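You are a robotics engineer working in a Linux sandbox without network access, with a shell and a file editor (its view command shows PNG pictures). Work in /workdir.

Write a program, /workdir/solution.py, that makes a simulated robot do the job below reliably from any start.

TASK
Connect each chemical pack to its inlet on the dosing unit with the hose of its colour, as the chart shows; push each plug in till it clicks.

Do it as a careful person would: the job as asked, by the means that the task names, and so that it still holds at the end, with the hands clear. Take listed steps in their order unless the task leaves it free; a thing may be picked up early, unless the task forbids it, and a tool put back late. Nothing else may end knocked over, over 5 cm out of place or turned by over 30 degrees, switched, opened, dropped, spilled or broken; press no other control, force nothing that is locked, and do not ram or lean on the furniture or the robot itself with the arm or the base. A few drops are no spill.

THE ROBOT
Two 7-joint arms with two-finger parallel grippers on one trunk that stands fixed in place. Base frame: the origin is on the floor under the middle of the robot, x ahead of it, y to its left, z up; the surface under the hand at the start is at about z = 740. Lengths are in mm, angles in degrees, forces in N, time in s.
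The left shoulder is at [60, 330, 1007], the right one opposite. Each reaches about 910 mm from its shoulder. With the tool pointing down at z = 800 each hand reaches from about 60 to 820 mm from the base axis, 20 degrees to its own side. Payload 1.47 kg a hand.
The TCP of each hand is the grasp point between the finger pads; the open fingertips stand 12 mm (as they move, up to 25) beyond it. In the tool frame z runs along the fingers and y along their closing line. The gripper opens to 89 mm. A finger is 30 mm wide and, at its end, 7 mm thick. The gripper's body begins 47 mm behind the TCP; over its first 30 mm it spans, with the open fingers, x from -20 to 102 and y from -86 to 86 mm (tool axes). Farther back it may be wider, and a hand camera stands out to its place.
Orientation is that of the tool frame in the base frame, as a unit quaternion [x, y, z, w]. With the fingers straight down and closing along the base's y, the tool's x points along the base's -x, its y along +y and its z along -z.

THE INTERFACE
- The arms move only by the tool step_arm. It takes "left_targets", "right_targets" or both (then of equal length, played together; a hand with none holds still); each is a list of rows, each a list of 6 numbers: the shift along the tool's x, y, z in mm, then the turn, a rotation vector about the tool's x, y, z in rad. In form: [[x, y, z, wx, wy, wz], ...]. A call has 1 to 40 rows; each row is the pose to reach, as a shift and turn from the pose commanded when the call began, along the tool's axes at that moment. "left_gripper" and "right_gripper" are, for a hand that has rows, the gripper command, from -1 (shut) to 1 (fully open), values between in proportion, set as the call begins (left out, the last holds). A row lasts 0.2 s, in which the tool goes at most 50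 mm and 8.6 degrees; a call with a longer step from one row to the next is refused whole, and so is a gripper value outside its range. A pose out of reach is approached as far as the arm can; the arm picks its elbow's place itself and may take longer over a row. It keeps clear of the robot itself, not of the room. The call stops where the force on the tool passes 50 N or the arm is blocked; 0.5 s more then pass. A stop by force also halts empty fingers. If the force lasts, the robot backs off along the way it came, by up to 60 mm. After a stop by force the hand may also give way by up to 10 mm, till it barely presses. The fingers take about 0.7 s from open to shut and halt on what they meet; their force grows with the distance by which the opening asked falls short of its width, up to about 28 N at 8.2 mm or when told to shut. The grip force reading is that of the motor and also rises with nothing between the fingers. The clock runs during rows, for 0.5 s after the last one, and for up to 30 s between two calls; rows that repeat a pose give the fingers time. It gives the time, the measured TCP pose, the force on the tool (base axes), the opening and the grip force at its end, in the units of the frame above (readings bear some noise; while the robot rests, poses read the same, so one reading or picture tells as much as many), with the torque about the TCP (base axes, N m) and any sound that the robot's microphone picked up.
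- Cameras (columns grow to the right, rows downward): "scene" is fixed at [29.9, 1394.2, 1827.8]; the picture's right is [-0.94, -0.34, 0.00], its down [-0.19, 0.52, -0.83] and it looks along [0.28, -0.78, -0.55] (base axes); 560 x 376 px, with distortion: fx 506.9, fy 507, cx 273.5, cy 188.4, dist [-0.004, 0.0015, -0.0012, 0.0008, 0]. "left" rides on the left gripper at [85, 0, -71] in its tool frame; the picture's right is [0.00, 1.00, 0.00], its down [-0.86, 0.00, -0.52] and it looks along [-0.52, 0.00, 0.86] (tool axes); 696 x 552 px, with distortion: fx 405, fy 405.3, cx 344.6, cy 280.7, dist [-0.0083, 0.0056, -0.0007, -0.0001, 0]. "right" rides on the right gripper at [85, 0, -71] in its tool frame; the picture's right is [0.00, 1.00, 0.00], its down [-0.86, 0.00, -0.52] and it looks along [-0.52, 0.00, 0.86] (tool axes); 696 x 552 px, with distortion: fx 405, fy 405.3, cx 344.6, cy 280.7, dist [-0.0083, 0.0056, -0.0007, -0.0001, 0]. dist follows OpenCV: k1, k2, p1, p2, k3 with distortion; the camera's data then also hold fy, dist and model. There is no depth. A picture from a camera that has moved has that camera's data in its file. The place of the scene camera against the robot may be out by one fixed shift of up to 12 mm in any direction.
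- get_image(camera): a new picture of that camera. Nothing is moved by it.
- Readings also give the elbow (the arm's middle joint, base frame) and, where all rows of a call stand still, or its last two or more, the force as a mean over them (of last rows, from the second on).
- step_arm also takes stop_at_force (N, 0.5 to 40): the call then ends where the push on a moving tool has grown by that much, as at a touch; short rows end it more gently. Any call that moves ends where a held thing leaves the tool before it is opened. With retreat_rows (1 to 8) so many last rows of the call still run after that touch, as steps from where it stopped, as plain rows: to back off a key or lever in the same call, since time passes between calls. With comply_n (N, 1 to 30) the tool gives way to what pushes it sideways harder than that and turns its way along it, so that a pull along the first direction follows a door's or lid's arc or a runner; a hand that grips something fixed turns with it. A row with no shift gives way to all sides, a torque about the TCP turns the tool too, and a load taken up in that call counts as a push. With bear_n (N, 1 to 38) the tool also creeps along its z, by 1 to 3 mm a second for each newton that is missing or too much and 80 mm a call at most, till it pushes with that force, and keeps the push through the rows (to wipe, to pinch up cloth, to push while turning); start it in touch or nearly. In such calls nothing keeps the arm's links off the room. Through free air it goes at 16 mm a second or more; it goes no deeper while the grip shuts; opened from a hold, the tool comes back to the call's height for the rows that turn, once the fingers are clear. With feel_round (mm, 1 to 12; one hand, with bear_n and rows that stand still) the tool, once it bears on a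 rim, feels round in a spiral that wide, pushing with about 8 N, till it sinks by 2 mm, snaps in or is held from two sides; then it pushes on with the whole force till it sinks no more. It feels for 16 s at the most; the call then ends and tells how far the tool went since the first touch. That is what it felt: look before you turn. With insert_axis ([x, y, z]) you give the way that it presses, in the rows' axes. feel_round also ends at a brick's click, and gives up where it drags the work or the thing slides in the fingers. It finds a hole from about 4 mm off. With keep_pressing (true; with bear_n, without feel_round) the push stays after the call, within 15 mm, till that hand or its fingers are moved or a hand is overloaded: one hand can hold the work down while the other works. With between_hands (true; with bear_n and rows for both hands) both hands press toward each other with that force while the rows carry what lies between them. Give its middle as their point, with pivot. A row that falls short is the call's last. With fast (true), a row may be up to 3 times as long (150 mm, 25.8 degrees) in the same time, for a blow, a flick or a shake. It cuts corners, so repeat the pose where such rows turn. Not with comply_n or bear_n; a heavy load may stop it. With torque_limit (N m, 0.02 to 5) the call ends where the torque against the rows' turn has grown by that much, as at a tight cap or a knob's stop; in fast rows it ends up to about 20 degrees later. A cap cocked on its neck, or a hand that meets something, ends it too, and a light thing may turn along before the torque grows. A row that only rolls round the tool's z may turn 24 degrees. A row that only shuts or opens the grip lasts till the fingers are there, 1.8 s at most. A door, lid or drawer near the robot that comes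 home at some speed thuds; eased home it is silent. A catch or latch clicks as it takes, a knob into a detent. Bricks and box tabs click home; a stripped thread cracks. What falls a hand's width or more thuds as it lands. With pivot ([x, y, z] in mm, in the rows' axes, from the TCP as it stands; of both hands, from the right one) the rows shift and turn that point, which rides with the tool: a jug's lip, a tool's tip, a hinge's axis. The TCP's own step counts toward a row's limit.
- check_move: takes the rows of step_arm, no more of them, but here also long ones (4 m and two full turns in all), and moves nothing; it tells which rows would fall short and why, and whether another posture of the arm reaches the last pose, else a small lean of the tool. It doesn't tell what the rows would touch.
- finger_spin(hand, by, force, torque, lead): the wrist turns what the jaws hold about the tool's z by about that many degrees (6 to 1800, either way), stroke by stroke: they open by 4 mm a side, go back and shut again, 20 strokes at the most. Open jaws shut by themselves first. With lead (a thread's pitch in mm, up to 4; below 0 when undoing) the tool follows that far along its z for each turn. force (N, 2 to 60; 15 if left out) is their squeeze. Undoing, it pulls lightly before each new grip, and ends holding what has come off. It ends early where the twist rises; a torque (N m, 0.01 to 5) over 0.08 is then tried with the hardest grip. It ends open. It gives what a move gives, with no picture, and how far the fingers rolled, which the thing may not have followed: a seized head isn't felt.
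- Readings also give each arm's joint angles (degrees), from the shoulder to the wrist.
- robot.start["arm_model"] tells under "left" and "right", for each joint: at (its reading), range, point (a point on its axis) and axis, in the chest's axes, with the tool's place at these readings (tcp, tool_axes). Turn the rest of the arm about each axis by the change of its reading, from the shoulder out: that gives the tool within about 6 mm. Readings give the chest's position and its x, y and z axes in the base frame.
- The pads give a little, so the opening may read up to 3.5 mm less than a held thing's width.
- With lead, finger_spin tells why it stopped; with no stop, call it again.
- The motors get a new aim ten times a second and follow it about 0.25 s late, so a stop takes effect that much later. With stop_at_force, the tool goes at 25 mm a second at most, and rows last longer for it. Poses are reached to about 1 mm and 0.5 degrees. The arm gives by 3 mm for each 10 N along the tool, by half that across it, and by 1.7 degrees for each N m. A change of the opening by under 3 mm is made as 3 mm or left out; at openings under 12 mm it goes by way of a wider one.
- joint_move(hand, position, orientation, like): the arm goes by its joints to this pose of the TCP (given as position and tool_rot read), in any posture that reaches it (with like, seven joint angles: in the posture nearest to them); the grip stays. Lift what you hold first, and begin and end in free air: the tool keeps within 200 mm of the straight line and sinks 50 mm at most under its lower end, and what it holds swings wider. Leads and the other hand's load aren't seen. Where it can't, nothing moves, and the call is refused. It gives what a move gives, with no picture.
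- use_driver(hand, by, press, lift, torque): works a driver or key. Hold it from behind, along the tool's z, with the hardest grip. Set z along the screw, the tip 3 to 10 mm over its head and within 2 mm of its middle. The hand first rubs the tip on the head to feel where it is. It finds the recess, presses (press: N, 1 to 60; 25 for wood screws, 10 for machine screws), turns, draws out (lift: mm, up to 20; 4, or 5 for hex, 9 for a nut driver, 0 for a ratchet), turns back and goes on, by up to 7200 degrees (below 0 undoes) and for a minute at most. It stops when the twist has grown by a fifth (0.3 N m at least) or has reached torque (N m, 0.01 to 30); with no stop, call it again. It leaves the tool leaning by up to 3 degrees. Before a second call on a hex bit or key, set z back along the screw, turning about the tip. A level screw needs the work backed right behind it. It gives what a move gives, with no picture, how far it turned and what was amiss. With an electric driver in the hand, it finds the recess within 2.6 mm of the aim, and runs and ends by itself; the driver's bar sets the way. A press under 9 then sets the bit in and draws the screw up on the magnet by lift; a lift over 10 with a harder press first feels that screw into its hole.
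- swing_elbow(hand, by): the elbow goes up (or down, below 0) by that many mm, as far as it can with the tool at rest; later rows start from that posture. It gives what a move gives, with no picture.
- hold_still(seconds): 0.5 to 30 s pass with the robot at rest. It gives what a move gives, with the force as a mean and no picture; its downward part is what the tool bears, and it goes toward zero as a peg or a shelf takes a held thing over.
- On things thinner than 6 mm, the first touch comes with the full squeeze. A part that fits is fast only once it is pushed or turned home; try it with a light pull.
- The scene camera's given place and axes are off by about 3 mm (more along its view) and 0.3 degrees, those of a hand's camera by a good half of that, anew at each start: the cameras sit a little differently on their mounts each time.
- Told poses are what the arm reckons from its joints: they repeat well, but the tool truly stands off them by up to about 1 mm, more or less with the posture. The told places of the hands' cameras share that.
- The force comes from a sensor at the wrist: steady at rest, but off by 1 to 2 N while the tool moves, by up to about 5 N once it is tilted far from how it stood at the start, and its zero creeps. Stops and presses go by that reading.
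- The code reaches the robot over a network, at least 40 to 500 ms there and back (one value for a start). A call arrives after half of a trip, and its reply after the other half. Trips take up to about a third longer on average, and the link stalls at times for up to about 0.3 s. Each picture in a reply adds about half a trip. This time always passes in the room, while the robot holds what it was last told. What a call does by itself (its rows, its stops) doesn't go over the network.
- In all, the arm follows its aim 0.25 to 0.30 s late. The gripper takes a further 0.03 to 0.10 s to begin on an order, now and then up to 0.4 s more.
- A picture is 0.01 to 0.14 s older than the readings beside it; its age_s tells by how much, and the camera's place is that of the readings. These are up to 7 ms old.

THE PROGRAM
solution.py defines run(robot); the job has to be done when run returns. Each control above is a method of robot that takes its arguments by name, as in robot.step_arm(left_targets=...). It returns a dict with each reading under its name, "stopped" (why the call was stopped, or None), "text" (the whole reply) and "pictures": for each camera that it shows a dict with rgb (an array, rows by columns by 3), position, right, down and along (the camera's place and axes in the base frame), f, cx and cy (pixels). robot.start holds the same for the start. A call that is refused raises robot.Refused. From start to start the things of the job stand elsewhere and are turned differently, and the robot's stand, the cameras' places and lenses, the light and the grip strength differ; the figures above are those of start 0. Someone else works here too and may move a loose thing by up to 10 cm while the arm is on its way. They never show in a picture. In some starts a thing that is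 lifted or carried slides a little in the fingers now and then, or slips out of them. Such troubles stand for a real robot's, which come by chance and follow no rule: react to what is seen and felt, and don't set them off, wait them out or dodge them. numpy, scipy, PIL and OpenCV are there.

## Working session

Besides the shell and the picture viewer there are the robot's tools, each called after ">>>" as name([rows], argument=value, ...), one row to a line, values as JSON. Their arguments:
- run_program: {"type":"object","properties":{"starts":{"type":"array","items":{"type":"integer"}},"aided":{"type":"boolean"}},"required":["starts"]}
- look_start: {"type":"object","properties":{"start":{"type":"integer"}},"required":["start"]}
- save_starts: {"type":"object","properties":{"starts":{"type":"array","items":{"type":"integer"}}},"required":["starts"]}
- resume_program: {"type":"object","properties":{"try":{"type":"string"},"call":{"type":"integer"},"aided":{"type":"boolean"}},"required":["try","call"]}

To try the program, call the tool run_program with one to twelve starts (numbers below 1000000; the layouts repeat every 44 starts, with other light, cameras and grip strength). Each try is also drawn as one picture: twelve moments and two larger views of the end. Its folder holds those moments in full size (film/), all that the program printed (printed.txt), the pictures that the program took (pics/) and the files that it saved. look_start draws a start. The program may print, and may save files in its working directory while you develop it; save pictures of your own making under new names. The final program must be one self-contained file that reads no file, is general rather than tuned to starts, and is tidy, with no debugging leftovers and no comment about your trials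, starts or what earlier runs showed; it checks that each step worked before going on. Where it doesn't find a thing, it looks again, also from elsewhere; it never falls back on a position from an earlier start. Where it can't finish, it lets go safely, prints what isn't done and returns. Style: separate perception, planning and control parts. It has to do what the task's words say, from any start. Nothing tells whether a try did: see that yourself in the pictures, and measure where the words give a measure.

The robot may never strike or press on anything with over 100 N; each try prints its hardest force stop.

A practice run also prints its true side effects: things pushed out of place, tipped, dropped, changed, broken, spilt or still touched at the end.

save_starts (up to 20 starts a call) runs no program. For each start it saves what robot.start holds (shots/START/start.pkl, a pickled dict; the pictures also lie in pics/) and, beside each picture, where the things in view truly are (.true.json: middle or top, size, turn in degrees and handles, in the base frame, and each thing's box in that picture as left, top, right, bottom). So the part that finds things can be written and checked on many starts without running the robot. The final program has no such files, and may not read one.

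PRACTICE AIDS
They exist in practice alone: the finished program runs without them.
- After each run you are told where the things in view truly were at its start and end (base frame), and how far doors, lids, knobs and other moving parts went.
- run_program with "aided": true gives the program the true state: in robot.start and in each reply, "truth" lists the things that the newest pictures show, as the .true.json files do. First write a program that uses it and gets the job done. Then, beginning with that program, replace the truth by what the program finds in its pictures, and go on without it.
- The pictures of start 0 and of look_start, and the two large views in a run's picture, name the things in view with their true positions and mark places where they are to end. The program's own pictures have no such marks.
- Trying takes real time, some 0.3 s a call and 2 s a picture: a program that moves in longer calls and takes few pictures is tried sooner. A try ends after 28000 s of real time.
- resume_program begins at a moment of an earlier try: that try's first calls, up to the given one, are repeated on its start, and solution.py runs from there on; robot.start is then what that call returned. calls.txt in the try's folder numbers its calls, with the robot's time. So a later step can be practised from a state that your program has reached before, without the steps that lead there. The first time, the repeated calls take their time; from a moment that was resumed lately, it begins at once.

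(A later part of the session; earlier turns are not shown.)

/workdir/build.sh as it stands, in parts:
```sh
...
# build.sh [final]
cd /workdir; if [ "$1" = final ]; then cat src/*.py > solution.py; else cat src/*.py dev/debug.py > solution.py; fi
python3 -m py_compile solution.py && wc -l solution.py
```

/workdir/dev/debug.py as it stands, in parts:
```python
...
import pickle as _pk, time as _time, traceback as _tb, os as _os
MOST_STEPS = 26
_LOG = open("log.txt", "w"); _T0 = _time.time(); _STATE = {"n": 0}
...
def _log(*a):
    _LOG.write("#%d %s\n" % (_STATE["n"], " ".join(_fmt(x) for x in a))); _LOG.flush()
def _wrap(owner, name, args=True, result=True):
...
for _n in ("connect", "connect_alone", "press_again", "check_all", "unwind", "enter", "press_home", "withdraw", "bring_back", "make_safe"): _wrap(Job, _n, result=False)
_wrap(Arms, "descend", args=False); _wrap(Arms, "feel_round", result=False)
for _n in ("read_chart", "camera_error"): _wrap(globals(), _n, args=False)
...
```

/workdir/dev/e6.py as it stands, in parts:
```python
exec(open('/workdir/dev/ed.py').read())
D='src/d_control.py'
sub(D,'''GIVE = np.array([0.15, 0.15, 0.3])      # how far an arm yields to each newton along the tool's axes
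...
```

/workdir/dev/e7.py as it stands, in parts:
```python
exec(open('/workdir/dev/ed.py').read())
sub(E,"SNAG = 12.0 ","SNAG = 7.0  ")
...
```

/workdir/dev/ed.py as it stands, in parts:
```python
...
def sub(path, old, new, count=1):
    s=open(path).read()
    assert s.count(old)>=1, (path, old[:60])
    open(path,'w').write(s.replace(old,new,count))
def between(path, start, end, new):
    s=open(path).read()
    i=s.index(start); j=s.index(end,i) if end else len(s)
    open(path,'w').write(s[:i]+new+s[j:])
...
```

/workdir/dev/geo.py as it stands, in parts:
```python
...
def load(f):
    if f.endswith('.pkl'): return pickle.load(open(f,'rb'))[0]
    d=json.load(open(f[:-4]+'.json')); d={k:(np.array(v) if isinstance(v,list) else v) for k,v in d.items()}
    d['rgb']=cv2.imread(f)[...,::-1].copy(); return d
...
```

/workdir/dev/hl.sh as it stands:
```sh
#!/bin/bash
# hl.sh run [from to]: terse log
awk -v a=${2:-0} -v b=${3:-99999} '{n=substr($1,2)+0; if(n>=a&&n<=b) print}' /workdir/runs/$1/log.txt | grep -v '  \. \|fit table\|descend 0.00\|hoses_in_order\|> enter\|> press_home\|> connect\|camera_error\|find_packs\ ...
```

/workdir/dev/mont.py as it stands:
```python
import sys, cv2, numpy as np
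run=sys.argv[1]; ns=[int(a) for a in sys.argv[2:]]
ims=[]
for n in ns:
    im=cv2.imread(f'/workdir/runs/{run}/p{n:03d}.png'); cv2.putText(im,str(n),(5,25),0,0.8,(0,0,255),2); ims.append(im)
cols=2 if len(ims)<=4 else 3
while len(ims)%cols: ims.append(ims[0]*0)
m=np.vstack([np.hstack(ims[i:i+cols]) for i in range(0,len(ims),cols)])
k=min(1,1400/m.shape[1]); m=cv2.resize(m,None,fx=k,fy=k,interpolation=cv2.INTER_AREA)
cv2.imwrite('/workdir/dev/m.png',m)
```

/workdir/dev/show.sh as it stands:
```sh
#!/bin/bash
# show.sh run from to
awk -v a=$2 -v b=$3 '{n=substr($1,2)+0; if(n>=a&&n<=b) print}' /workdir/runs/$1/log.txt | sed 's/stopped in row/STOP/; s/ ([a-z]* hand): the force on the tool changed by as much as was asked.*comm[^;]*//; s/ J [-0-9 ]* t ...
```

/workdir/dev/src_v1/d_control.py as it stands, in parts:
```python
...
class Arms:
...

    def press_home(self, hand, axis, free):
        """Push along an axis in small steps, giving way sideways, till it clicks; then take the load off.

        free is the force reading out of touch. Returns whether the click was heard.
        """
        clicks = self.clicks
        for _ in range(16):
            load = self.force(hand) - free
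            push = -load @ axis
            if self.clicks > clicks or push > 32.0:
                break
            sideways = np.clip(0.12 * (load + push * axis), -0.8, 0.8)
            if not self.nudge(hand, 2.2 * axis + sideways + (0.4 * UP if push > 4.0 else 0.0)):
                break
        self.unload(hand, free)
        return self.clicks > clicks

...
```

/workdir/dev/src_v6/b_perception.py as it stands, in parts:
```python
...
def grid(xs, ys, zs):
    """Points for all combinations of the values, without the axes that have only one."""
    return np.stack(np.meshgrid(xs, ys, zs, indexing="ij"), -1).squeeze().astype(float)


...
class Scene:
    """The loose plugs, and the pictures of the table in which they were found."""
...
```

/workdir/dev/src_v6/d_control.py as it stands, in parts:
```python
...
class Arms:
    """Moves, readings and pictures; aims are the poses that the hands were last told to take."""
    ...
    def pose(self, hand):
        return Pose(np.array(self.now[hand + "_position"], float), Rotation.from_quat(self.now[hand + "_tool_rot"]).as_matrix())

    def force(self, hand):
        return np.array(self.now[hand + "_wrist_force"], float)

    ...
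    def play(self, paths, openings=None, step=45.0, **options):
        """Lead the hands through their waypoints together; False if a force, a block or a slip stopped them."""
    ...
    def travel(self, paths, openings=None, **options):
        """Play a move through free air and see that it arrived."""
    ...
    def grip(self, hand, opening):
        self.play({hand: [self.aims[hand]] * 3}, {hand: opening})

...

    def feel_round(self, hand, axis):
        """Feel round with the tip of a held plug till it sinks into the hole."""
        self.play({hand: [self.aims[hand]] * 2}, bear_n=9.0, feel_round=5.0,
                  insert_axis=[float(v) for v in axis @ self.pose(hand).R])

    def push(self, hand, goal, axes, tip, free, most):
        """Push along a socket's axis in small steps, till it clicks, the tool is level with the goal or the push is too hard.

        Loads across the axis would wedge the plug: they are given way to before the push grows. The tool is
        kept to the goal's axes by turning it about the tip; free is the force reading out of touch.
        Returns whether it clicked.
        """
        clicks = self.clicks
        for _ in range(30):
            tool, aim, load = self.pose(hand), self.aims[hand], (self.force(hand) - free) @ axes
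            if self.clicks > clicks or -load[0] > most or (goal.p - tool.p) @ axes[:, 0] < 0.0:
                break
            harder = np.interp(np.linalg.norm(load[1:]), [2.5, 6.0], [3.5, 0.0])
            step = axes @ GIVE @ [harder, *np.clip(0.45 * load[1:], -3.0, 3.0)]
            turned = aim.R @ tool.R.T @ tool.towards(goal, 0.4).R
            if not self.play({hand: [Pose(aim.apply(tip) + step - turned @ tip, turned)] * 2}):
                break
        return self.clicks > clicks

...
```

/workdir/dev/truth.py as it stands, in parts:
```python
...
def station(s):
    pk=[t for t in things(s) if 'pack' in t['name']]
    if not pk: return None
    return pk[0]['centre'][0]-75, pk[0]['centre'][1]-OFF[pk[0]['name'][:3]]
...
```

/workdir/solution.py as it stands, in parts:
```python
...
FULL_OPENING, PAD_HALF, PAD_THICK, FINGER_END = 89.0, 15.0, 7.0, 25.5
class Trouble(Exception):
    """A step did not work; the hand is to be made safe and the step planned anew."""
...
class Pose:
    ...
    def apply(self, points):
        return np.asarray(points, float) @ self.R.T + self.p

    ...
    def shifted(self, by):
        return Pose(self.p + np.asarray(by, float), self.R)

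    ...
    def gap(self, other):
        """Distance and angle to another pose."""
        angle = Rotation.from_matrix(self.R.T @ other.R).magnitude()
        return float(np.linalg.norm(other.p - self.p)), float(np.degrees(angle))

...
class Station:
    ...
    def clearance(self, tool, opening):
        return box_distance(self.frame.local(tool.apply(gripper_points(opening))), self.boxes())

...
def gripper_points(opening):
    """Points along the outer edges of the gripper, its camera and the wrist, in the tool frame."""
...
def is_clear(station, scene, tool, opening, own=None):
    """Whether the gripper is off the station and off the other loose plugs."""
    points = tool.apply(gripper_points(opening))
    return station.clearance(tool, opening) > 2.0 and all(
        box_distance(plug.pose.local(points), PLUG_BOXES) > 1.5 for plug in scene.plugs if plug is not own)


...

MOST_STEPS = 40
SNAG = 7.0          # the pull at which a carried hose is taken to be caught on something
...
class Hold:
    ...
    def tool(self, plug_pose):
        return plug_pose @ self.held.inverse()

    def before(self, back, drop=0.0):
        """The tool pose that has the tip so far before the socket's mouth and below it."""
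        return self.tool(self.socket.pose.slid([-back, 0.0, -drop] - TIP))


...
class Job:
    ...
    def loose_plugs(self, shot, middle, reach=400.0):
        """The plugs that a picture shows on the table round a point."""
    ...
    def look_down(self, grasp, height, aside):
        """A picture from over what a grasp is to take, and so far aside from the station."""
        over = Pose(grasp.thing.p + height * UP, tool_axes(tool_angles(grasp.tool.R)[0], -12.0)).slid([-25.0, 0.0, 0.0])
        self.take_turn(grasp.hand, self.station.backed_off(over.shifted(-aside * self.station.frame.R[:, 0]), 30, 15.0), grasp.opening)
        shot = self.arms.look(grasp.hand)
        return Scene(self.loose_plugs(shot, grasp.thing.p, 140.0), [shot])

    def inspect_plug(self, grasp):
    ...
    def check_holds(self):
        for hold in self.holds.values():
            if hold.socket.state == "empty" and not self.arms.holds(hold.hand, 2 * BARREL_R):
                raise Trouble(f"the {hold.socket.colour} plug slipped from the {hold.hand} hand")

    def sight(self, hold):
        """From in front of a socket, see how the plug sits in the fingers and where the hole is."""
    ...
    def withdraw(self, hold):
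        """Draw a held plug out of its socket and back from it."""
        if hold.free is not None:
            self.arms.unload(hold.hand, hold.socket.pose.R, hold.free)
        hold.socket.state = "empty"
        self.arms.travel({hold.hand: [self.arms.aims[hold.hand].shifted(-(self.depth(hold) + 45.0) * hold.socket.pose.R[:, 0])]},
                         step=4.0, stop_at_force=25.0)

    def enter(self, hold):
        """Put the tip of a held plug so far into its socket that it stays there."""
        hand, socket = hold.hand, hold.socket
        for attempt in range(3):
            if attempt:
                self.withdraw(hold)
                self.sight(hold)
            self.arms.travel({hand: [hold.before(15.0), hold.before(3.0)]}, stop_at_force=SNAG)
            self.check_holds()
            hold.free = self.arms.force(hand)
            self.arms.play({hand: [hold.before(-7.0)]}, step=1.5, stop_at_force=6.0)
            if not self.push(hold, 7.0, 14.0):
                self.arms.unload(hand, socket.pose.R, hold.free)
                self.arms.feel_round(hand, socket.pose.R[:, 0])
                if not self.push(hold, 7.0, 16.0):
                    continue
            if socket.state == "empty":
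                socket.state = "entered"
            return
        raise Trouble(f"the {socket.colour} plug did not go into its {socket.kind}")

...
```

View /workdir/dev/m.png

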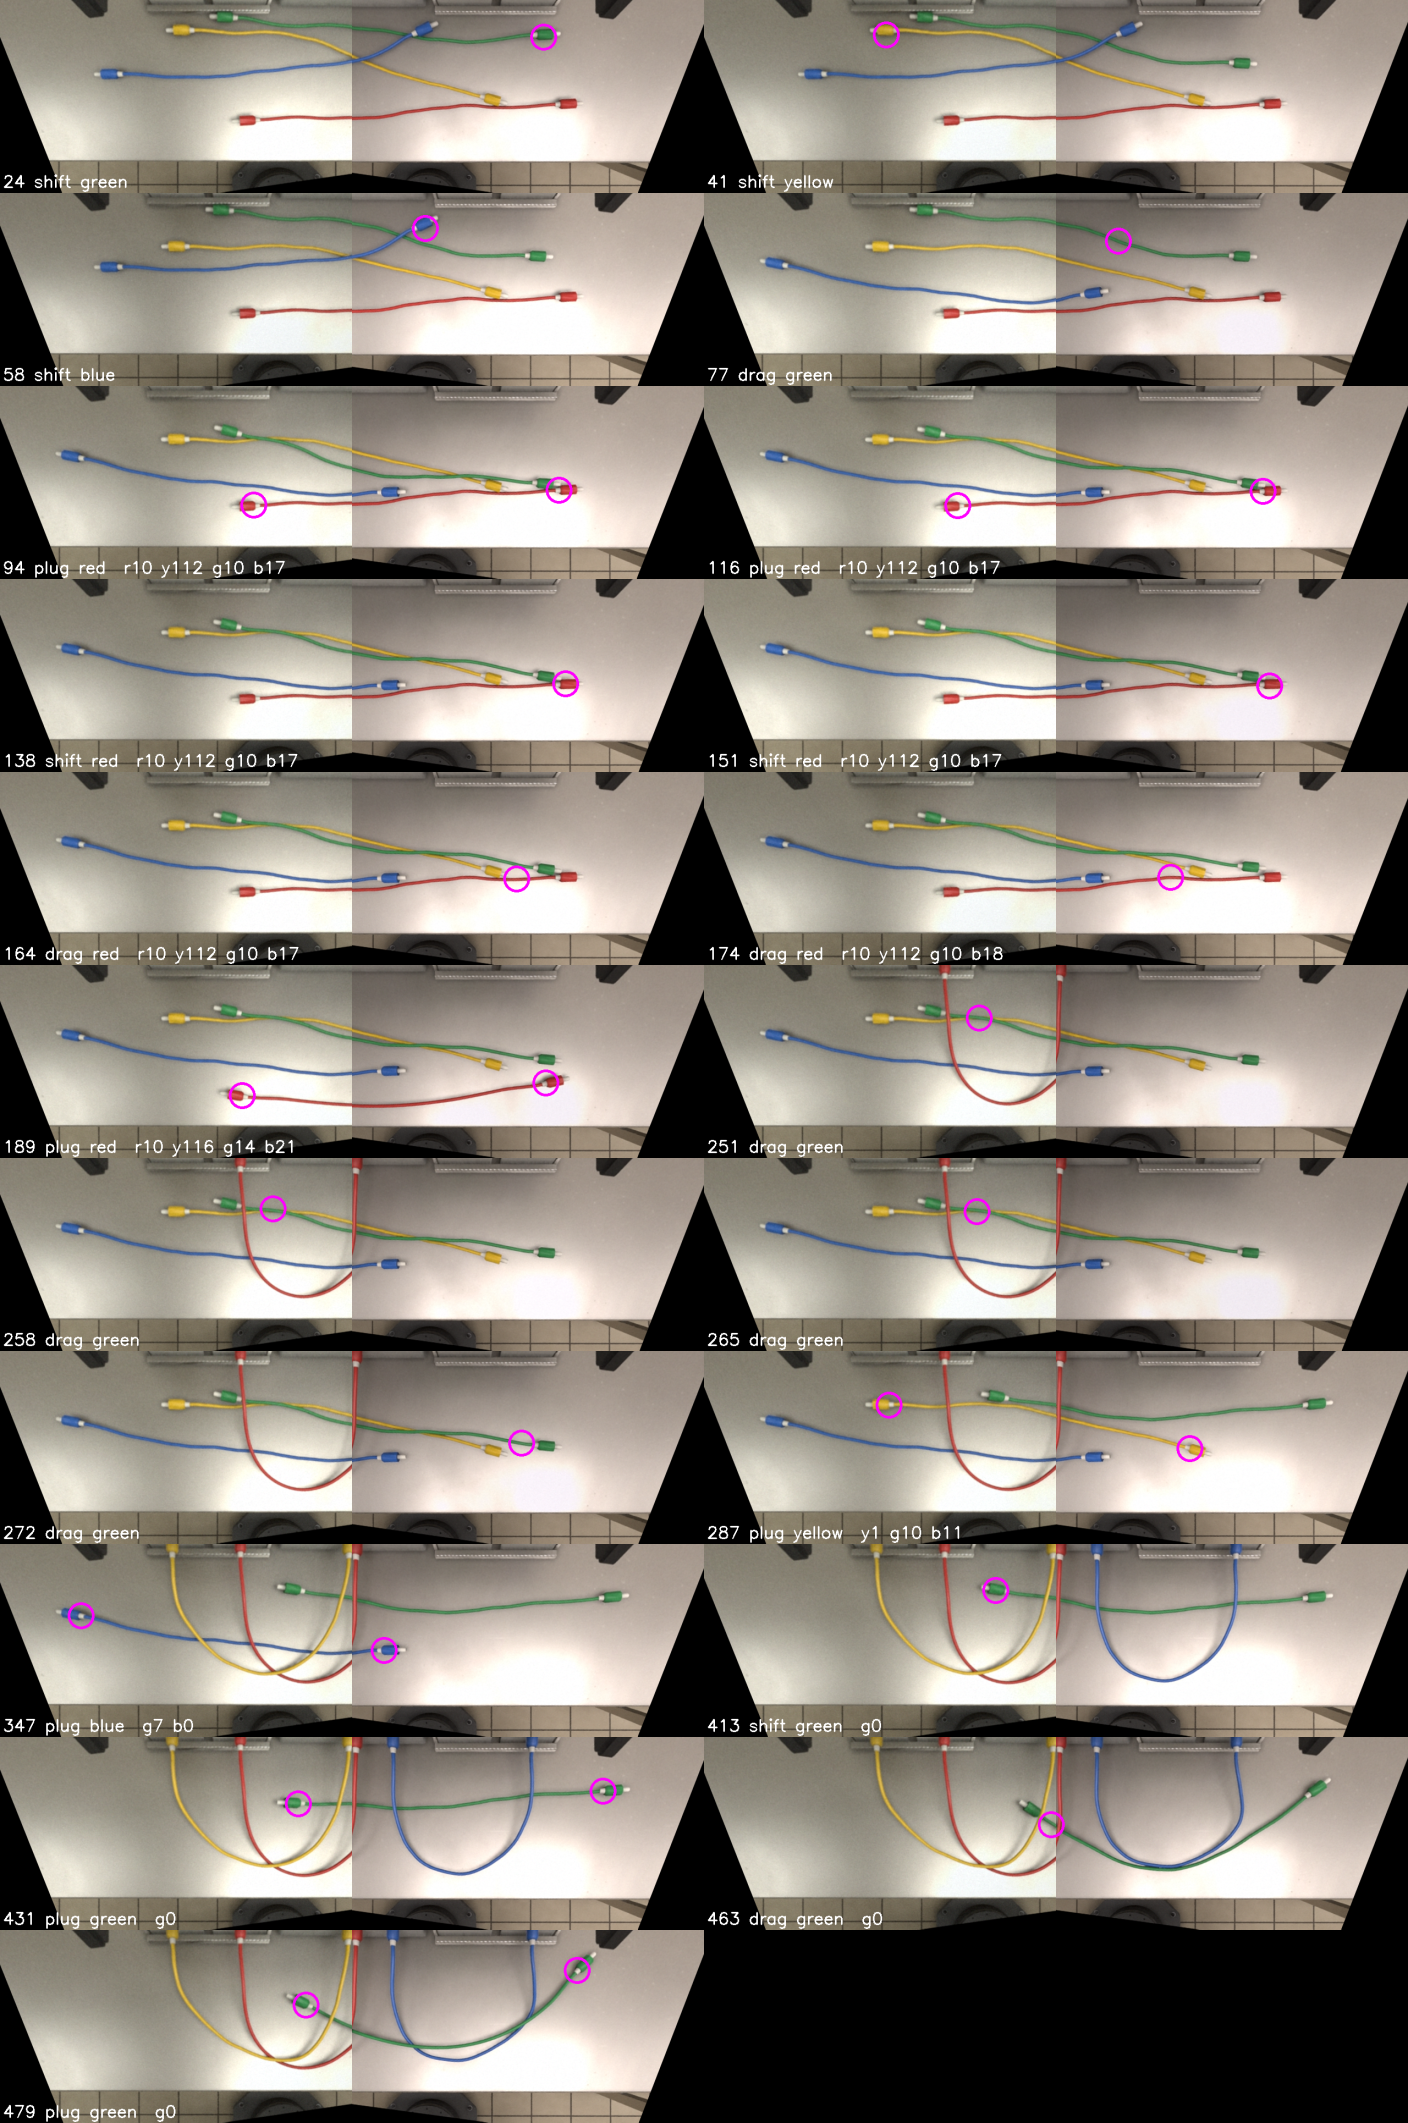

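```bash
cd /workdir && dev/show.sh 019_start26 102 110 160 | grep -v "\. place"; dev/show.sh 019_start26 141 146 160 | grep -v "\. place";  dev/show.sh 019_start26 165 169 160 | grep -v "\. place"; ls runs/019_start26/p1[0-6]*.png | xargs -n1 basename | xargs; python3 dev/mont.py 019_start26 104 106 142 166
```

```text
#102    . l 3 P(402.3 187.5 770.5|93.3 26.0 0.1) F [-0.4 -0.1 0.5] o17.6 t190/224  
#103    . r 15 P(403.2 -404.1 868.9|-87.0 -12.2 -0.3) F [0.4 -0.1 0.3] o23.6 t193/230  
#105    . r 8 P(432.1 -365.2 830.2|-86.8 26.2 -0.0) F [-0.4 0.0 0.8] o23.6 t196/236  
#106 fit table (104, 106) Plug(red P(432.0 -378.4 749.0|-87.1 0.1 -3.7) q0.92) delta P(0.2 0.1 0.0|-0.3 0.2 -3.7)
#106 < inspect_plug Grasp(plug red right P(431.4 -365.8 770.5|-87.1 25.8 0.0) c0.0 b0)
#107    . r 1 P(431.5 -366.2 830.4|-86.8 26.1 -0.0) F [-0.4 -0.1 0.9] o23.6 t197/240  
#108    . r 11 P(431.7 -366.5 778.8|-86.7 25.7 -0.2) F [-0.2 -0.3 2.1] o23.6 t200/243  
#109    . r 6 P(432.4 -365.8 776.0|-87.3 25.6 -0.3) F [-0.4 -0.2 2.0] o23.6 t201/248 STOP 5
#109 < descend 5.55
#109 TROUBLE the fingers came down on something
#109 > make_safe ()
#110    . r 8 P(430.6 -366.0 1029.4|-87.0 25.8 -0.0) F [-0.5 0.1 0.6] o23.6 t203/251  
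#110 > bring_back ()
#141    . r 3 P(415.5 -378.8 828.2|-88.5 -0.2 9.9) F [0.1 0.0 0.6] o22.9 t260/310  
#142 fit table (140, 142) Plug(red P(430.1 -378.8 747.9|-88.7 -0.9 -1.7) q0.91) delta P(0.5 0.5 -1.1|-0.5 -0.8 -1.7)
#142 < inspect_plug Grasp(shift red right P(426.4 -378.4 769.0|-88.4 -0.2 10.0) c1.1 b0)
#143    . r 1 P(415.3 -378.7 828.3|-88.5 -0.3 10.0) F [0.3 0.1 0.6] o22.9 t261/312  
#144    . r 11 P(424.5 -378.9 777.0|-88.3 -0.3 10.0) F [0.1 0.2 0.3] o22.9 t264/313  
#145    . r 6 P(426.1 -379.0 773.8|-88.5 -0.3 10.1) F [0.3 -0.4 1.6] o22.9 t266/316 STOP 5
#145 < descend 4.87
#145 TROUBLE the fingers came down on something
#145 > make_safe ()
#146    . r 3 P(425.7 -377.8 774.0|-88.5 -0.3 10.1) F [-0.2 -0.1 1.1] o27.5 t267/318  
#165    . r 16 P(424.9 -314.0 848.3|-88.4 -12.3 0.1) F [-0.1 0.0 0.3] o18.7 t303/357  
#166 < inspect_hose Grasp(drag red right P(425.3 -312.6 765.9|-86.4 -0.0 0.0) c14.2 b67)
#167    . r 2 P(424.5 -311.9 824.7|-86.6 0.2 -0.3) F [-0.3 0.6 0.2] o18.7 t304/359  
#168    . r 11 P(425.5 -312.2 778.3|-86.2 -0.1 0.1) F [-0.2 0.2 0.1] o18.7 t307/361 STOP 11
#168 < descend 12.41
#168 TROUBLE the fingers came down on something
#168 > make_safe ()
#169    . r 3 P(425.7 -312.3 778.4|-86.2 -0.1 0.1) F [0.0 0.2 0.1] o27.5 t309/363  
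p104.png p106.png p115.png p116.png p118.png p120.png p126.png p128.png p137.png p138.png p140.png p142.png p150.png p151.png p153.png p155.png p163.png p164.png p166.png
```

View /workdir/dev/m.png

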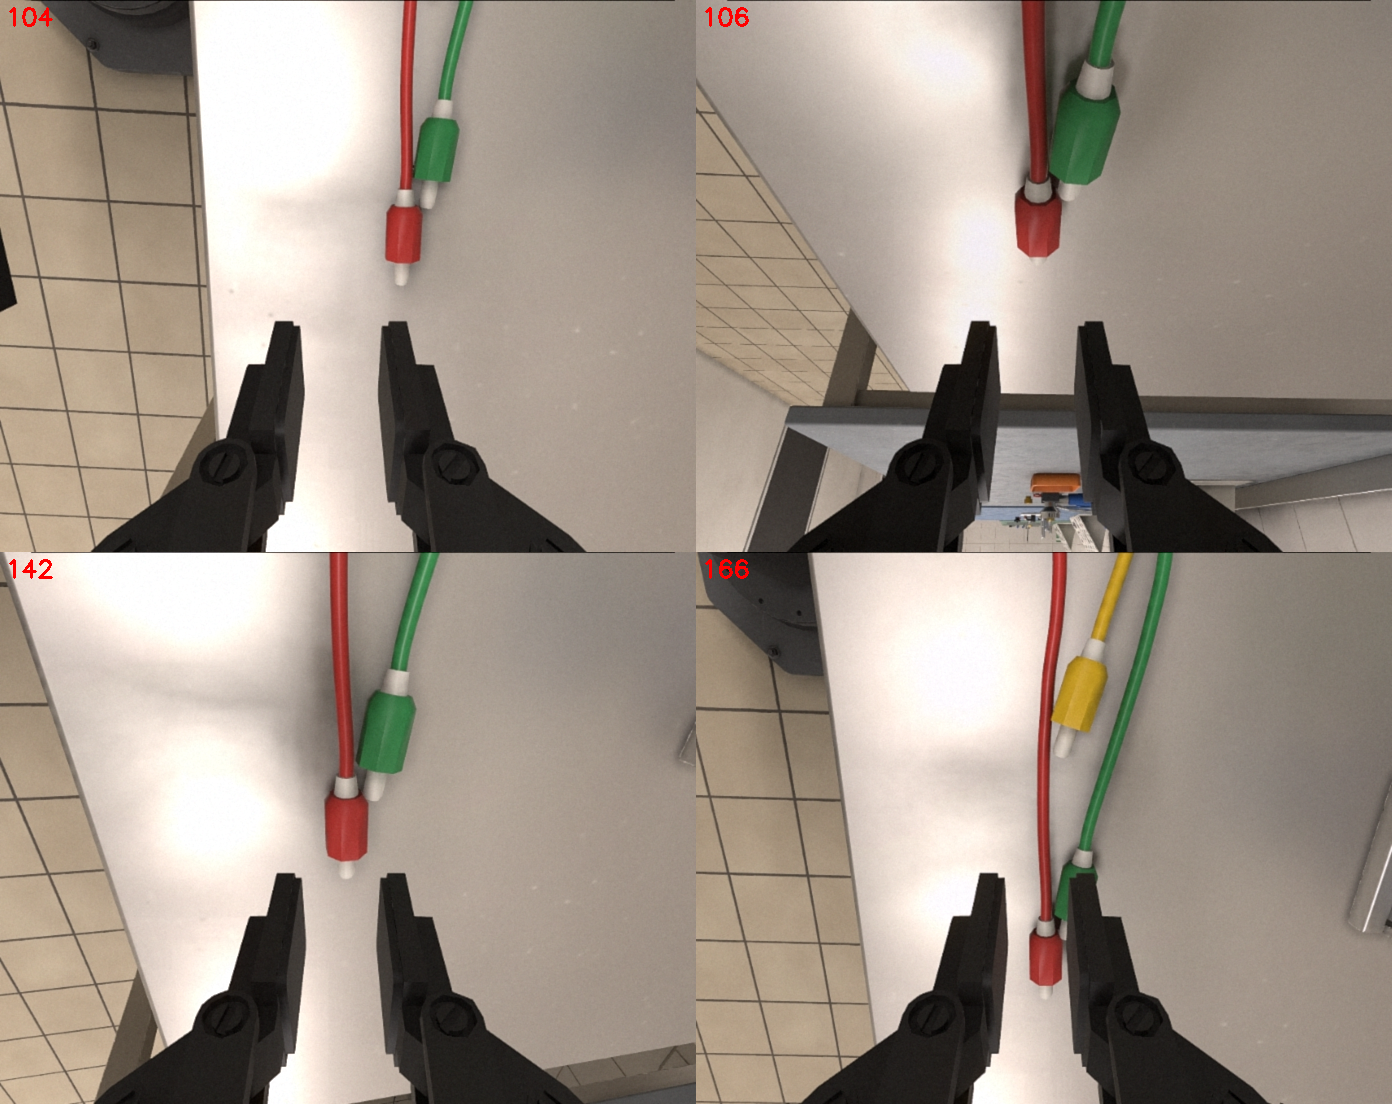

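```bash
cd /workdir && grep "^#1[6-8][0-9]    \. l\|^#2[1-6][0-9]    \. l\|^#2[1-6][0-9] > unw" runs/019_start0/log.txt | sed 's/ F \[[^]]*\]//; s/stopped in row/STOP/' | cut -c1-110 | awk 'NR%1==0' | head -50; python3 - <<'EOF'
import pickle
s=pickle.load(open('/workdir/runs/019_start0/start.pkl','rb'))
print([j['range'] for j in s['arm_model']['left']['joints']] if 'joints' in s['arm_model']['left'] else s['arm_model']['left'].keys())
EOF
```

```text
#160    . l 0 P(349.8 229.9 1120.3|-0.2 0.2 0.0) o27.6 J 48 -35 -19 121 -11 92 -149 t290/359  
#161    . l 8 P(482.0 240.5 1069.0|8.0 -15.1 -0.2) o88.8 J 44 4 -36 95 7 97 -165 t292/360  
#164    . l 12 P(520.1 236.6 867.7|69.2 -11.9 0.3) o22.8 J 44 12 -38 122 24 54 -120 t297/366  
#166    . l 2 P(542.1 210.2 833.9|68.0 -0.3 -0.2) o22.8 J 49 19 -37 121 16 45 -110 t299/368  
#168    . l 1 P(540.9 211.6 832.1|67.2 -0.5 0.2) o22.8 J 49 19 -36 121 17 45 -111 t300/370  
#169    . l 11 P(540.8 212.3 780.8|67.2 -0.5 0.2) o22.8 J 45 25 -32 122 22 39 -115 t303/371  
#170    . l 6 P(540.9 211.2 772.4|67.7 -0.5 0.2) o22.8 J 46 27 -33 122 24 38 -116 t305/375  
#171    . l 3 P(541.1 211.1 772.6|67.7 -0.5 0.1) o18.0 J 46 27 -33 122 24 38 -116 t307/376  
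#172    . l 8 P(477.4 211.8 793.2|82.6 0.0 -0.2) o18.0 J 56 14 -39 136 16 34 -93 t315/390  
#173    . l 3 P(478.3 211.9 781.8|82.6 0.0 -0.2) o18.0 J 55 16 -38 136 18 33 -95 t317/392  
#174    . l 6 P(477.5 211.0 773.8|82.6 0.0 -0.2) o18.0 J 54 17 -36 136 20 32 -96 t319/395  
#175    . l 3 P(477.6 211.0 773.9|82.6 0.0 -0.2) o27.6 J 54 17 -36 136 20 32 -96 t320/396  
#176    . l 6 P(477.4 211.3 834.1|82.5 0.0 -0.2) o27.6 J 57 7 -41 135 7 40 -87 t322/398  
#177    . l 6 P(478.0 211.2 1030.1|82.7 0.0 -0.2) o27.6 J 60 -12 -40 116 -8 73 -75 t324/399  
#179    . l 15 P(482.2 240.2 1069.7|8.1 -15.2 -0.1) o88.8 J 59 6 -53 94 8 97 -166 t330/403  
#182    . l 18 P(433.2 559.9 868.1|99.6 -12.0 -0.1) o24.3 J 31 16 -70 126 30 59 -138 t336/410  
#184    . l 8 P(466.6 523.2 831.1|99.6 25.9 0.3) o24.3 J 61 38 -77 135 19 36 -108 t339/412  
#186    . l 1 P(466.7 523.0 830.9|100.0 25.9 -0.1) o24.3 J 62 38 -78 136 19 35 -108 t341/415  
#187    . l 11 P(466.7 523.1 778.7|100.0 25.9 -0.1) o24.3 J 53 41 -66 136 24 28 -109 t344/417  
#188    . l 6 P(466.6 523.4 770.2|100.0 25.9 -0.1) o24.3 J 51 42 -64 136 25 27 -109 t346/418  
#189    . l 3 P(466.1 523.5 770.1|100.1 26.0 0.1) o17.7 J 51 42 -64 136 25 27 -108 t347/420  
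#211    . l 6 P(470.8 496.0 1029.2|100.3 26.1 -0.1) o27.6 J 101 20 -118 120 -9 66 -94 t424/539  
#211 > unwind (left)
#212    . l 0 P(349.7 229.8 1120.4|-0.1 -0.0 0.2) o27.6 J 48 -34 -19 121 -11 92 -149 t427/542  
#212 > unwind (right)
#214    . l 4 P(481.4 240.3 1070.2|7.9 -14.8 -0.1) o88.5 J 45 3 -37 95 6 96 -164 t433/545  
#217    . l 19 P(428.2 560.1 866.6|102.7 -12.2 -0.0) o24.0 J 20 9 -58 128 23 55 -130 t440/552  
#219    . l 8 P(465.2 525.6 831.1|103.1 26.1 0.1) o24.0 J 42 17 -59 134 -20 37 -77 t443/555  
#221    . l 1 P(465.5 524.8 831.2|102.8 26.1 0.1) o24.0 J 42 17 -59 134 -20 38 -77 t444/557  
#222    . l 11 P(465.5 525.6 778.6|103.0 26.0 0.2) o24.0 J 35 26 -52 135 -12 28 -80 t447/560  
#223    . l 6 P(465.5 525.3 770.3|103.0 26.0 0.2) o24.0 J 34 28 -50 135 -12 27 -80 t449/562  
#224    . l 3 P(465.5 525.3 770.4|103.0 26.0 0.2) o17.7 J 34 28 -51 135 -12 27 -80 t451/563  
#233    . l 20 P(441.4 401.5 906.8|26.3 26.0 -0.0) o17.7 J 51 -46 -59 155 -72 49 -110 t482/616  
#234    . l 6 P(504.1 325.5 850.3|0.1 26.0 0.1) o17.7 J 82 -37 -88 146 -82 32 -121 t487/628  
#235    . l 2 P(512.9 325.2 799.8|0.2 26.0 0.1) o17.7 J 96 -39 -104 143 -96 29 -110 t490/634  
#236    . l 1 P(513.0 324.8 800.1|0.1 26.0 0.1) o17.7 J 96 -39 -104 143 -96 30 -110 t491/636  
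#240    . l 3 P(570.3 324.6 811.2|-0.2 26.1 0.1) o17.7 J 105 -44 -107 133 -90 33 -118 t496/649  
#241    . l 7 P(573.6 325.0 812.2|-0.2 26.0 0.1) o17.7 J 106 -44 -108 132 -90 34 -118 t498/652 STOP 6 (left ha
#242    . l 2 P(574.0 325.0 812.3|-0.2 26.0 -0.2) o17.7 J 106 -44 -108 132 -90 34 -118 t499/654  
#243    . l 2 P(577.1 325.0 812.1|-0.1 26.0 -0.2) o17.7 J 106 -45 -108 131 -89 34 -118 t500/656  
#244    . l 2 P(577.6 325.0 812.2|-0.0 25.9 0.0) o17.7 J 107 -45 -108 131 -89 34 -118 t502/657  
#245    . l 2 P(578.1 325.0 812.2|-0.0 25.8 0.0) o17.7 J 107 -45 -108 131 -89 34 -118 t503/659  
#246    . l 2 P(578.7 324.8 812.5|0.0 25.5 0.1) o17.7 J 107 -45 -108 131 -89 35 -119 t504/660  
#247    . l 2 P(579.1 324.8 812.5|0.0 25.5 0.1) o17.7 J 107 -45 -108 131 -88 35 -119 t505/662  
#248    . l 2 P(580.4 324.6 812.4|0.0 25.8 0.1) o17.7 J 107 -45 -108 130 -89 34 -119 t506/664  
#258    . l 2 P(580.2 324.7 812.7|0.1 25.4 0.2) o17.7 J 107 -45 -108 130 -88 35 -119 t521/686  
#259    . l 2 P(580.2 324.8 812.6|-0.0 25.5 0.0) o17.7 J 107 -45 -108 130 -88 35 -119 t522/688  
#260    . l 2 P(580.3 324.7 812.5|0.1 25.7 -0.0) o17.7 J 107 -45 -108 130 -89 35 -119 t523/689  
#261    . l 2 P(581.1 324.8 812.6|0.1 25.4 0.1) o17.7 J 107 -45 -108 130 -88 35 -119 t524/691  
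#262    . l 2 P(585.1 325.0 812.5|-0.3 25.7 0.1) o17.7 J 108 -46 -108 130 -88 35 -120 t526/693  snap
dict_keys(['at', 'range', 'point', 'axis', 'slides', 'tcp', 'tool_axes'])
```

```bash
cd /workdir && dev/show.sh 019_start26 446 500 150 | grep -v "\. place\|fit table" | head -40; dev/hl.sh 019_start26 413 431 | head
```

```text
#446    . r 11 P(521.4 -444.5 779.0|-86.3 31.5 -0.1) F [0.0 0.2 0.7] o23.9 t827/1044  
#447    . r 6 P(521.7 -443.7 771.4|-86.3 31.5 -0.1) F [0.1 0.6 0.7] o23.9 t830/1049  
#447 < descend 0.00
#448    . r 3 P(521.8 -443.7 771.3|-86.4 31.9 -0.3) F [0.0 0.3 0.8] o17.6 t831/1052  
#448 > connect ()
#449    . l 20 P(428.6 100.3 928.5|62.4 27.4 -0.4) F [2.5 -1.3 -2.9] o17.6 t841/1079 STOP 10
#449    . r 20 P(435.1 -390.5 929.4|-61.1 27.4 0.2) F [0.1 0.4 0.1] o17.6 t841/1079 STOP 10
#449 TROUBLE a move through the air was stopped
#449 > make_safe ()
#449 > bring_back ()
#450    . l 8 P(498.2 102.0 796.3|88.4 30.4 0.2) F [-1.4 -2.3 0.1] o17.6 t850/1103  
#450    . r 8 P(521.0 -441.6 796.1|-86.1 32.0 -0.1) F [-0.4 2.0 0.7] o17.6 t850/1103  
#451    . l 4 P(498.1 102.3 780.4|88.4 30.4 0.2) F [-0.8 -1.8 0.6] o17.6 t851/1106  
#452    . l 6 P(497.6 102.2 771.6|88.4 30.4 0.2) F [-1.3 -2.0 0.7] o17.6 t853/1110  
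#452 < descend 0.00
#453    . l 3 P(498.4 102.5 772.4|88.5 30.3 0.2) F [-1.0 -0.3 0.6] o27.5 t854/1112  
#454    . l 5 P(497.6 71.4 824.5|88.5 30.3 0.2) F [-1.2 -0.5 0.2] o27.5 t856/1114  
#455    . r 4 P(520.9 -441.8 779.8|-86.1 31.9 -0.2) F [-0.1 0.4 0.6] o17.6 t857/1116  
#456    . r 6 P(521.0 -441.6 771.6|-86.1 31.9 -0.2) F [0.0 0.5 0.6] o17.6 t859/1119  
#456 < descend 0.00
#457    . r 3 P(520.9 -441.7 771.7|-86.1 31.9 -0.2) F [0.0 0.5 0.9] o27.5 t861/1121  
#458    . r 6 P(519.5 -409.4 823.0|-86.1 32.0 -0.1) F [-0.2 0.1 0.8] o27.5 t862/1123  
#459    . l 6 P(497.9 71.7 1030.0|88.3 30.3 0.2) F [-0.7 -0.4 0.1] o27.5 t864/1124  
#459    . r 6 P(519.6 -410.4 1030.2|-86.2 31.8 -0.1) F [0.3 0.5 0.4] o27.5 t864/1124  
#459 > unwind (right)
#460    . r 0 P(350.1 -229.8 1120.0|-0.1 0.0 -0.1) F [0.5 0.5 0.3] o27.5 t867/1125  
#461    . l 18 P(480.7 238.9 1070.9|7.8 -15.0 0.2) F [-0.1 -0.8 1.5] o88.7 t871/1127  
#461    . r 18 P(480.7 -220.1 1071.1|-7.9 -14.9 0.1) F [-0.2 0.6 1.0] o88.7 t871/1127  
#463 < look_over Scene(g:524,-459/-53 g:487,55/55)
#463 tangle 
#463 order g0
#463 < next_grasps (Grasp(drag green left P(460.3 17.8 765.9|56.5 -0.0 0.0) c13.5 b46))
#464    . r 7 P(330.1 -420.2 1099.3|-39.9 0.1 0.3) F [0.7 0.9 0.3] o88.7 t874/1131  
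#465    . l 10 P(474.1 38.6 848.0|56.5 -11.9 0.1) F [0.1 -0.7 1.3] o18.7 t877/1133  
#466 < inspect_hose Grasp(drag green left P(462.8 13.2 767.7|58.5 0.0 7.0) c15.4 b49)
#467    . l 3 P(469.2 10.0 827.5|58.4 0.0 7.1) F [-0.3 -0.9 1.3] o18.7 t879/1134  
#468    . l 11 P(463.3 13.2 775.4|58.4 0.0 7.1) F [-0.5 -1.0 1.2] o18.7 t882/1137  
#469    . l 6 P(462.6 13.1 767.5|58.4 0.0 7.1) F [-0.5 -0.8 1.0] o18.7 t884/1139  
#469 < descend 0.00
#470    . l 3 P(462.6 13.1 767.4|58.4 0.0 7.1) F [-0.3 -0.9 0.9] o5.2 t886/1141  
#413 < look_over Scene(g:536,119/80 g:523,-458/-85)
#413 tangle 
#413 order g0
#413 < next_grasps ((shift green left P(536 119 767|79 -0 0) c0 b0))
#431 < look_over Scene(g:500,120/87 g:522,-460/-87)
#431 tangle 
#431 order g0
#431 < next_grasps ((plug green left P(499 107 770|87 25 0) c0 b0), (plug green right P(521 -447 770|-86 26 0) c0 b0))
```

```bash
cd /workdir && grep -c MOVED runs/01*/log.txt | grep -v ":0"; grep -l "slipped\|left the tool\|leaves" runs/01*/log.txt runs/01*/printed.txt; grep -h "HEARD" runs/01[2-9]*/log.txt | cut -d' ' -f2- | sort | uniq -c; cat runs/01[2-9]*/log.txt | grep -o "stopped in row.*" | sed 's/stopped in row [0-9]* ([a-z]* hand): //; s/[0-9]\+/N/g' | cut -c1-90 | sort | uniq -c; grep -h "^#[0-9]* held" runs/01[49]*/log.txt | sed 's/.*P(//; s/[|)]/ /g' | awk '{print int($5<0?-$5:$5)}' | sort -n | uniq -c | xargs
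```

```text
runs/014_start23/log.txt:3
runs/014_start4/log.txt
      4 HEARD pop
      2 HEARD thud
      1 HEARD thud, thud
      1 HEARD thud, thud, thud
      1 it sank and bears again, or is held from two sides; the commanded pose is now the measured
    293 the force on the tool changed by as much as was asked; the commanded pose now lies on the 
      1 the force on the tool passed its limit at N N (the readings are from after the stop); the 
      1 the held thing left the tool; the commanded pose is now the measured one 
147 0 15 1 17 2 6 3 4 4 4 6 1 11
```

```bash
cd /workdir && grep -n "def grid" -A4 src/b_perception.py && python3 - <<'EOF'
exec(open('dev/ed.py').read())
D='src/d_control.py'
between(D,'    def feel_round(','    def push(','')
between(E,'    def enter(self, hold):','    def press_home(','''    def enter(self, hold):
        """Put the tip of a held plug so far into its socket that it stays there; if it meets the rim, try a little aside."""
        hand, socket = hold.hand, hold.socket
        for attempt, (aside, up) in enumerate(((0.0, 0.3), (0.0, 1.6), (0.0, -1.0), (1.4, 0.3), (-1.4, 0.3))):
            if attempt:
                self.withdraw(hold)
                self.sight(hold)
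            far, near, inside = (hold.before(back).shifted(socket.pose.R @ [0.0, aside, up]) for back in (15.0, 3.0, -7.0))
            self.arms.travel({hand: [far, near]}, stop_at_force=SNAG)
            self.check_holds()
            hold.free = self.arms.force(hand)
            self.arms.play({hand: [inside]}, step=1.5, stop_at_force=6.0)
            if self.push(hold, 7.0, 14.0):
                socket.state = "entered" if socket.state == "empty" else socket.state
                return
        raise Trouble(f"the {socket.colour} plug did not go into its {socket.kind}")

''')
sub(C,'''    points = tool.apply(gripper_points(opening))
    return station.clearance(tool, opening) > 2.0 and all(''','''    ys = opening / 2 + np.linspace(0.0, PAD_THICK, 3)
    ends = grid(np.linspace(-PAD_HALF, PAD_HALF, 7), np.r_[ys, -ys], FINGER_END - np.linspace(0.0, 18.0, 4)).reshape(-1, 3)
    points = tool.apply(np.vstack([gripper_points(opening), ends]))
    return station.clearance(tool, opening) > 2.0 and all(''')
sub(E,'''        """A picture from over what a grasp is to take, and so far aside from the station."""''',
'''        """A picture from over what a grasp is to take, and so far aside from the station.

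        The plugs of other hoses that it does not show are taken to lie where they were last seen.
        """''')
sub(E,'''        return Scene(self.loose_plugs(shot, grasp.thing.p, 140.0), [shot])
''','''        plugs = self.loose_plugs(shot, grasp.thing.p, 140.0)
        hidden = [plug for plug in self.planner.layout.scene.plugs if plug.colour != grasp.end.socket.colour
                  and not any(p.colour == plug.colour and p.pose.gap(plug.pose)[0] < 25.0 for p in plugs)]
        return Scene(plugs + hidden, [shot])
''')
sub(E,'MOST_STEPS = 40','MOST_STEPS = 60')
sub('dev/debug.py','; _wrap(Arms, "feel_round", result=False)','')
sub('dev/debug.py','MOST_STEPS = 26','MOST_STEPS = 34')
open('dev/drop.py','w').write('''
# ---- drop test (dev only): one hand opens in the middle of some carries
_rng = None; _carries = [0]
_travel = Arms.travel; _carry = Job.carry; _armed = [None]
def _carry2(self, goals):
    global _rng
    if _rng is None:
        _rng = np.random.default_rng(int(abs(self.station.frame.p.sum()) * 1000) + globals().get("DROP_SEED", 0))
        _STATE["drops"] = set(_rng.choice(4, 2, replace=False).tolist())
    if len(goals) == 2:
        if _carries[0] in _STATE["drops"]:
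            _armed[0] = (["left", "right"][_rng.integers(2)], _rng.uniform(0.05, 1.0))
        _carries[0] += 1
    return _carry(self, goals)
Job.carry = _carry2
def _travel2(self, paths, openings=None, **options):
    if not _armed[0]: return _travel(self, paths, openings, **options)
    (hand, share), _armed[0] = _armed[0], None
    k = max(int(share * len(paths[hand])), 1)
    _travel(self, {h: p[:k] for h, p in paths.items()}, openings, **options)
    _log("DROP", hand, share, self.pose(hand)); print("test drop", hand, "%.2f" % share)
    self.grip(hand, 40.0); self.grip(hand, 0.0)
    raise Trouble("a move through the air was stopped")
Arms.travel = _travel2
''')
EOF
./build.sh && python3 dev/t4.py 019_start26:4 019_start26:8 && cat dev/drop.py >> solution.py
```

```text
98:def grid(xs, ys, zs):
99-    """Points for all combinations of the values, without the axes that have only one."""
100-    return np.stack(np.meshgrid(xs, ys, zs, indexing="ij"), -1).squeeze().astype(float)
101-
102-
2229 solution.py
019_start26:4  rR:s10+-9 yR:s10+15 gL:s10+8 gR:s12+-1 bR:s10+11 [('shift', 'red', 'right')] 1.3 s
019_start26:8  rR:s10+-9 yR:s10+14 gL:s10+8 gR:s12+2 bR:s10+5 [('shift', 'red', 'right')] 1.3 s
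```

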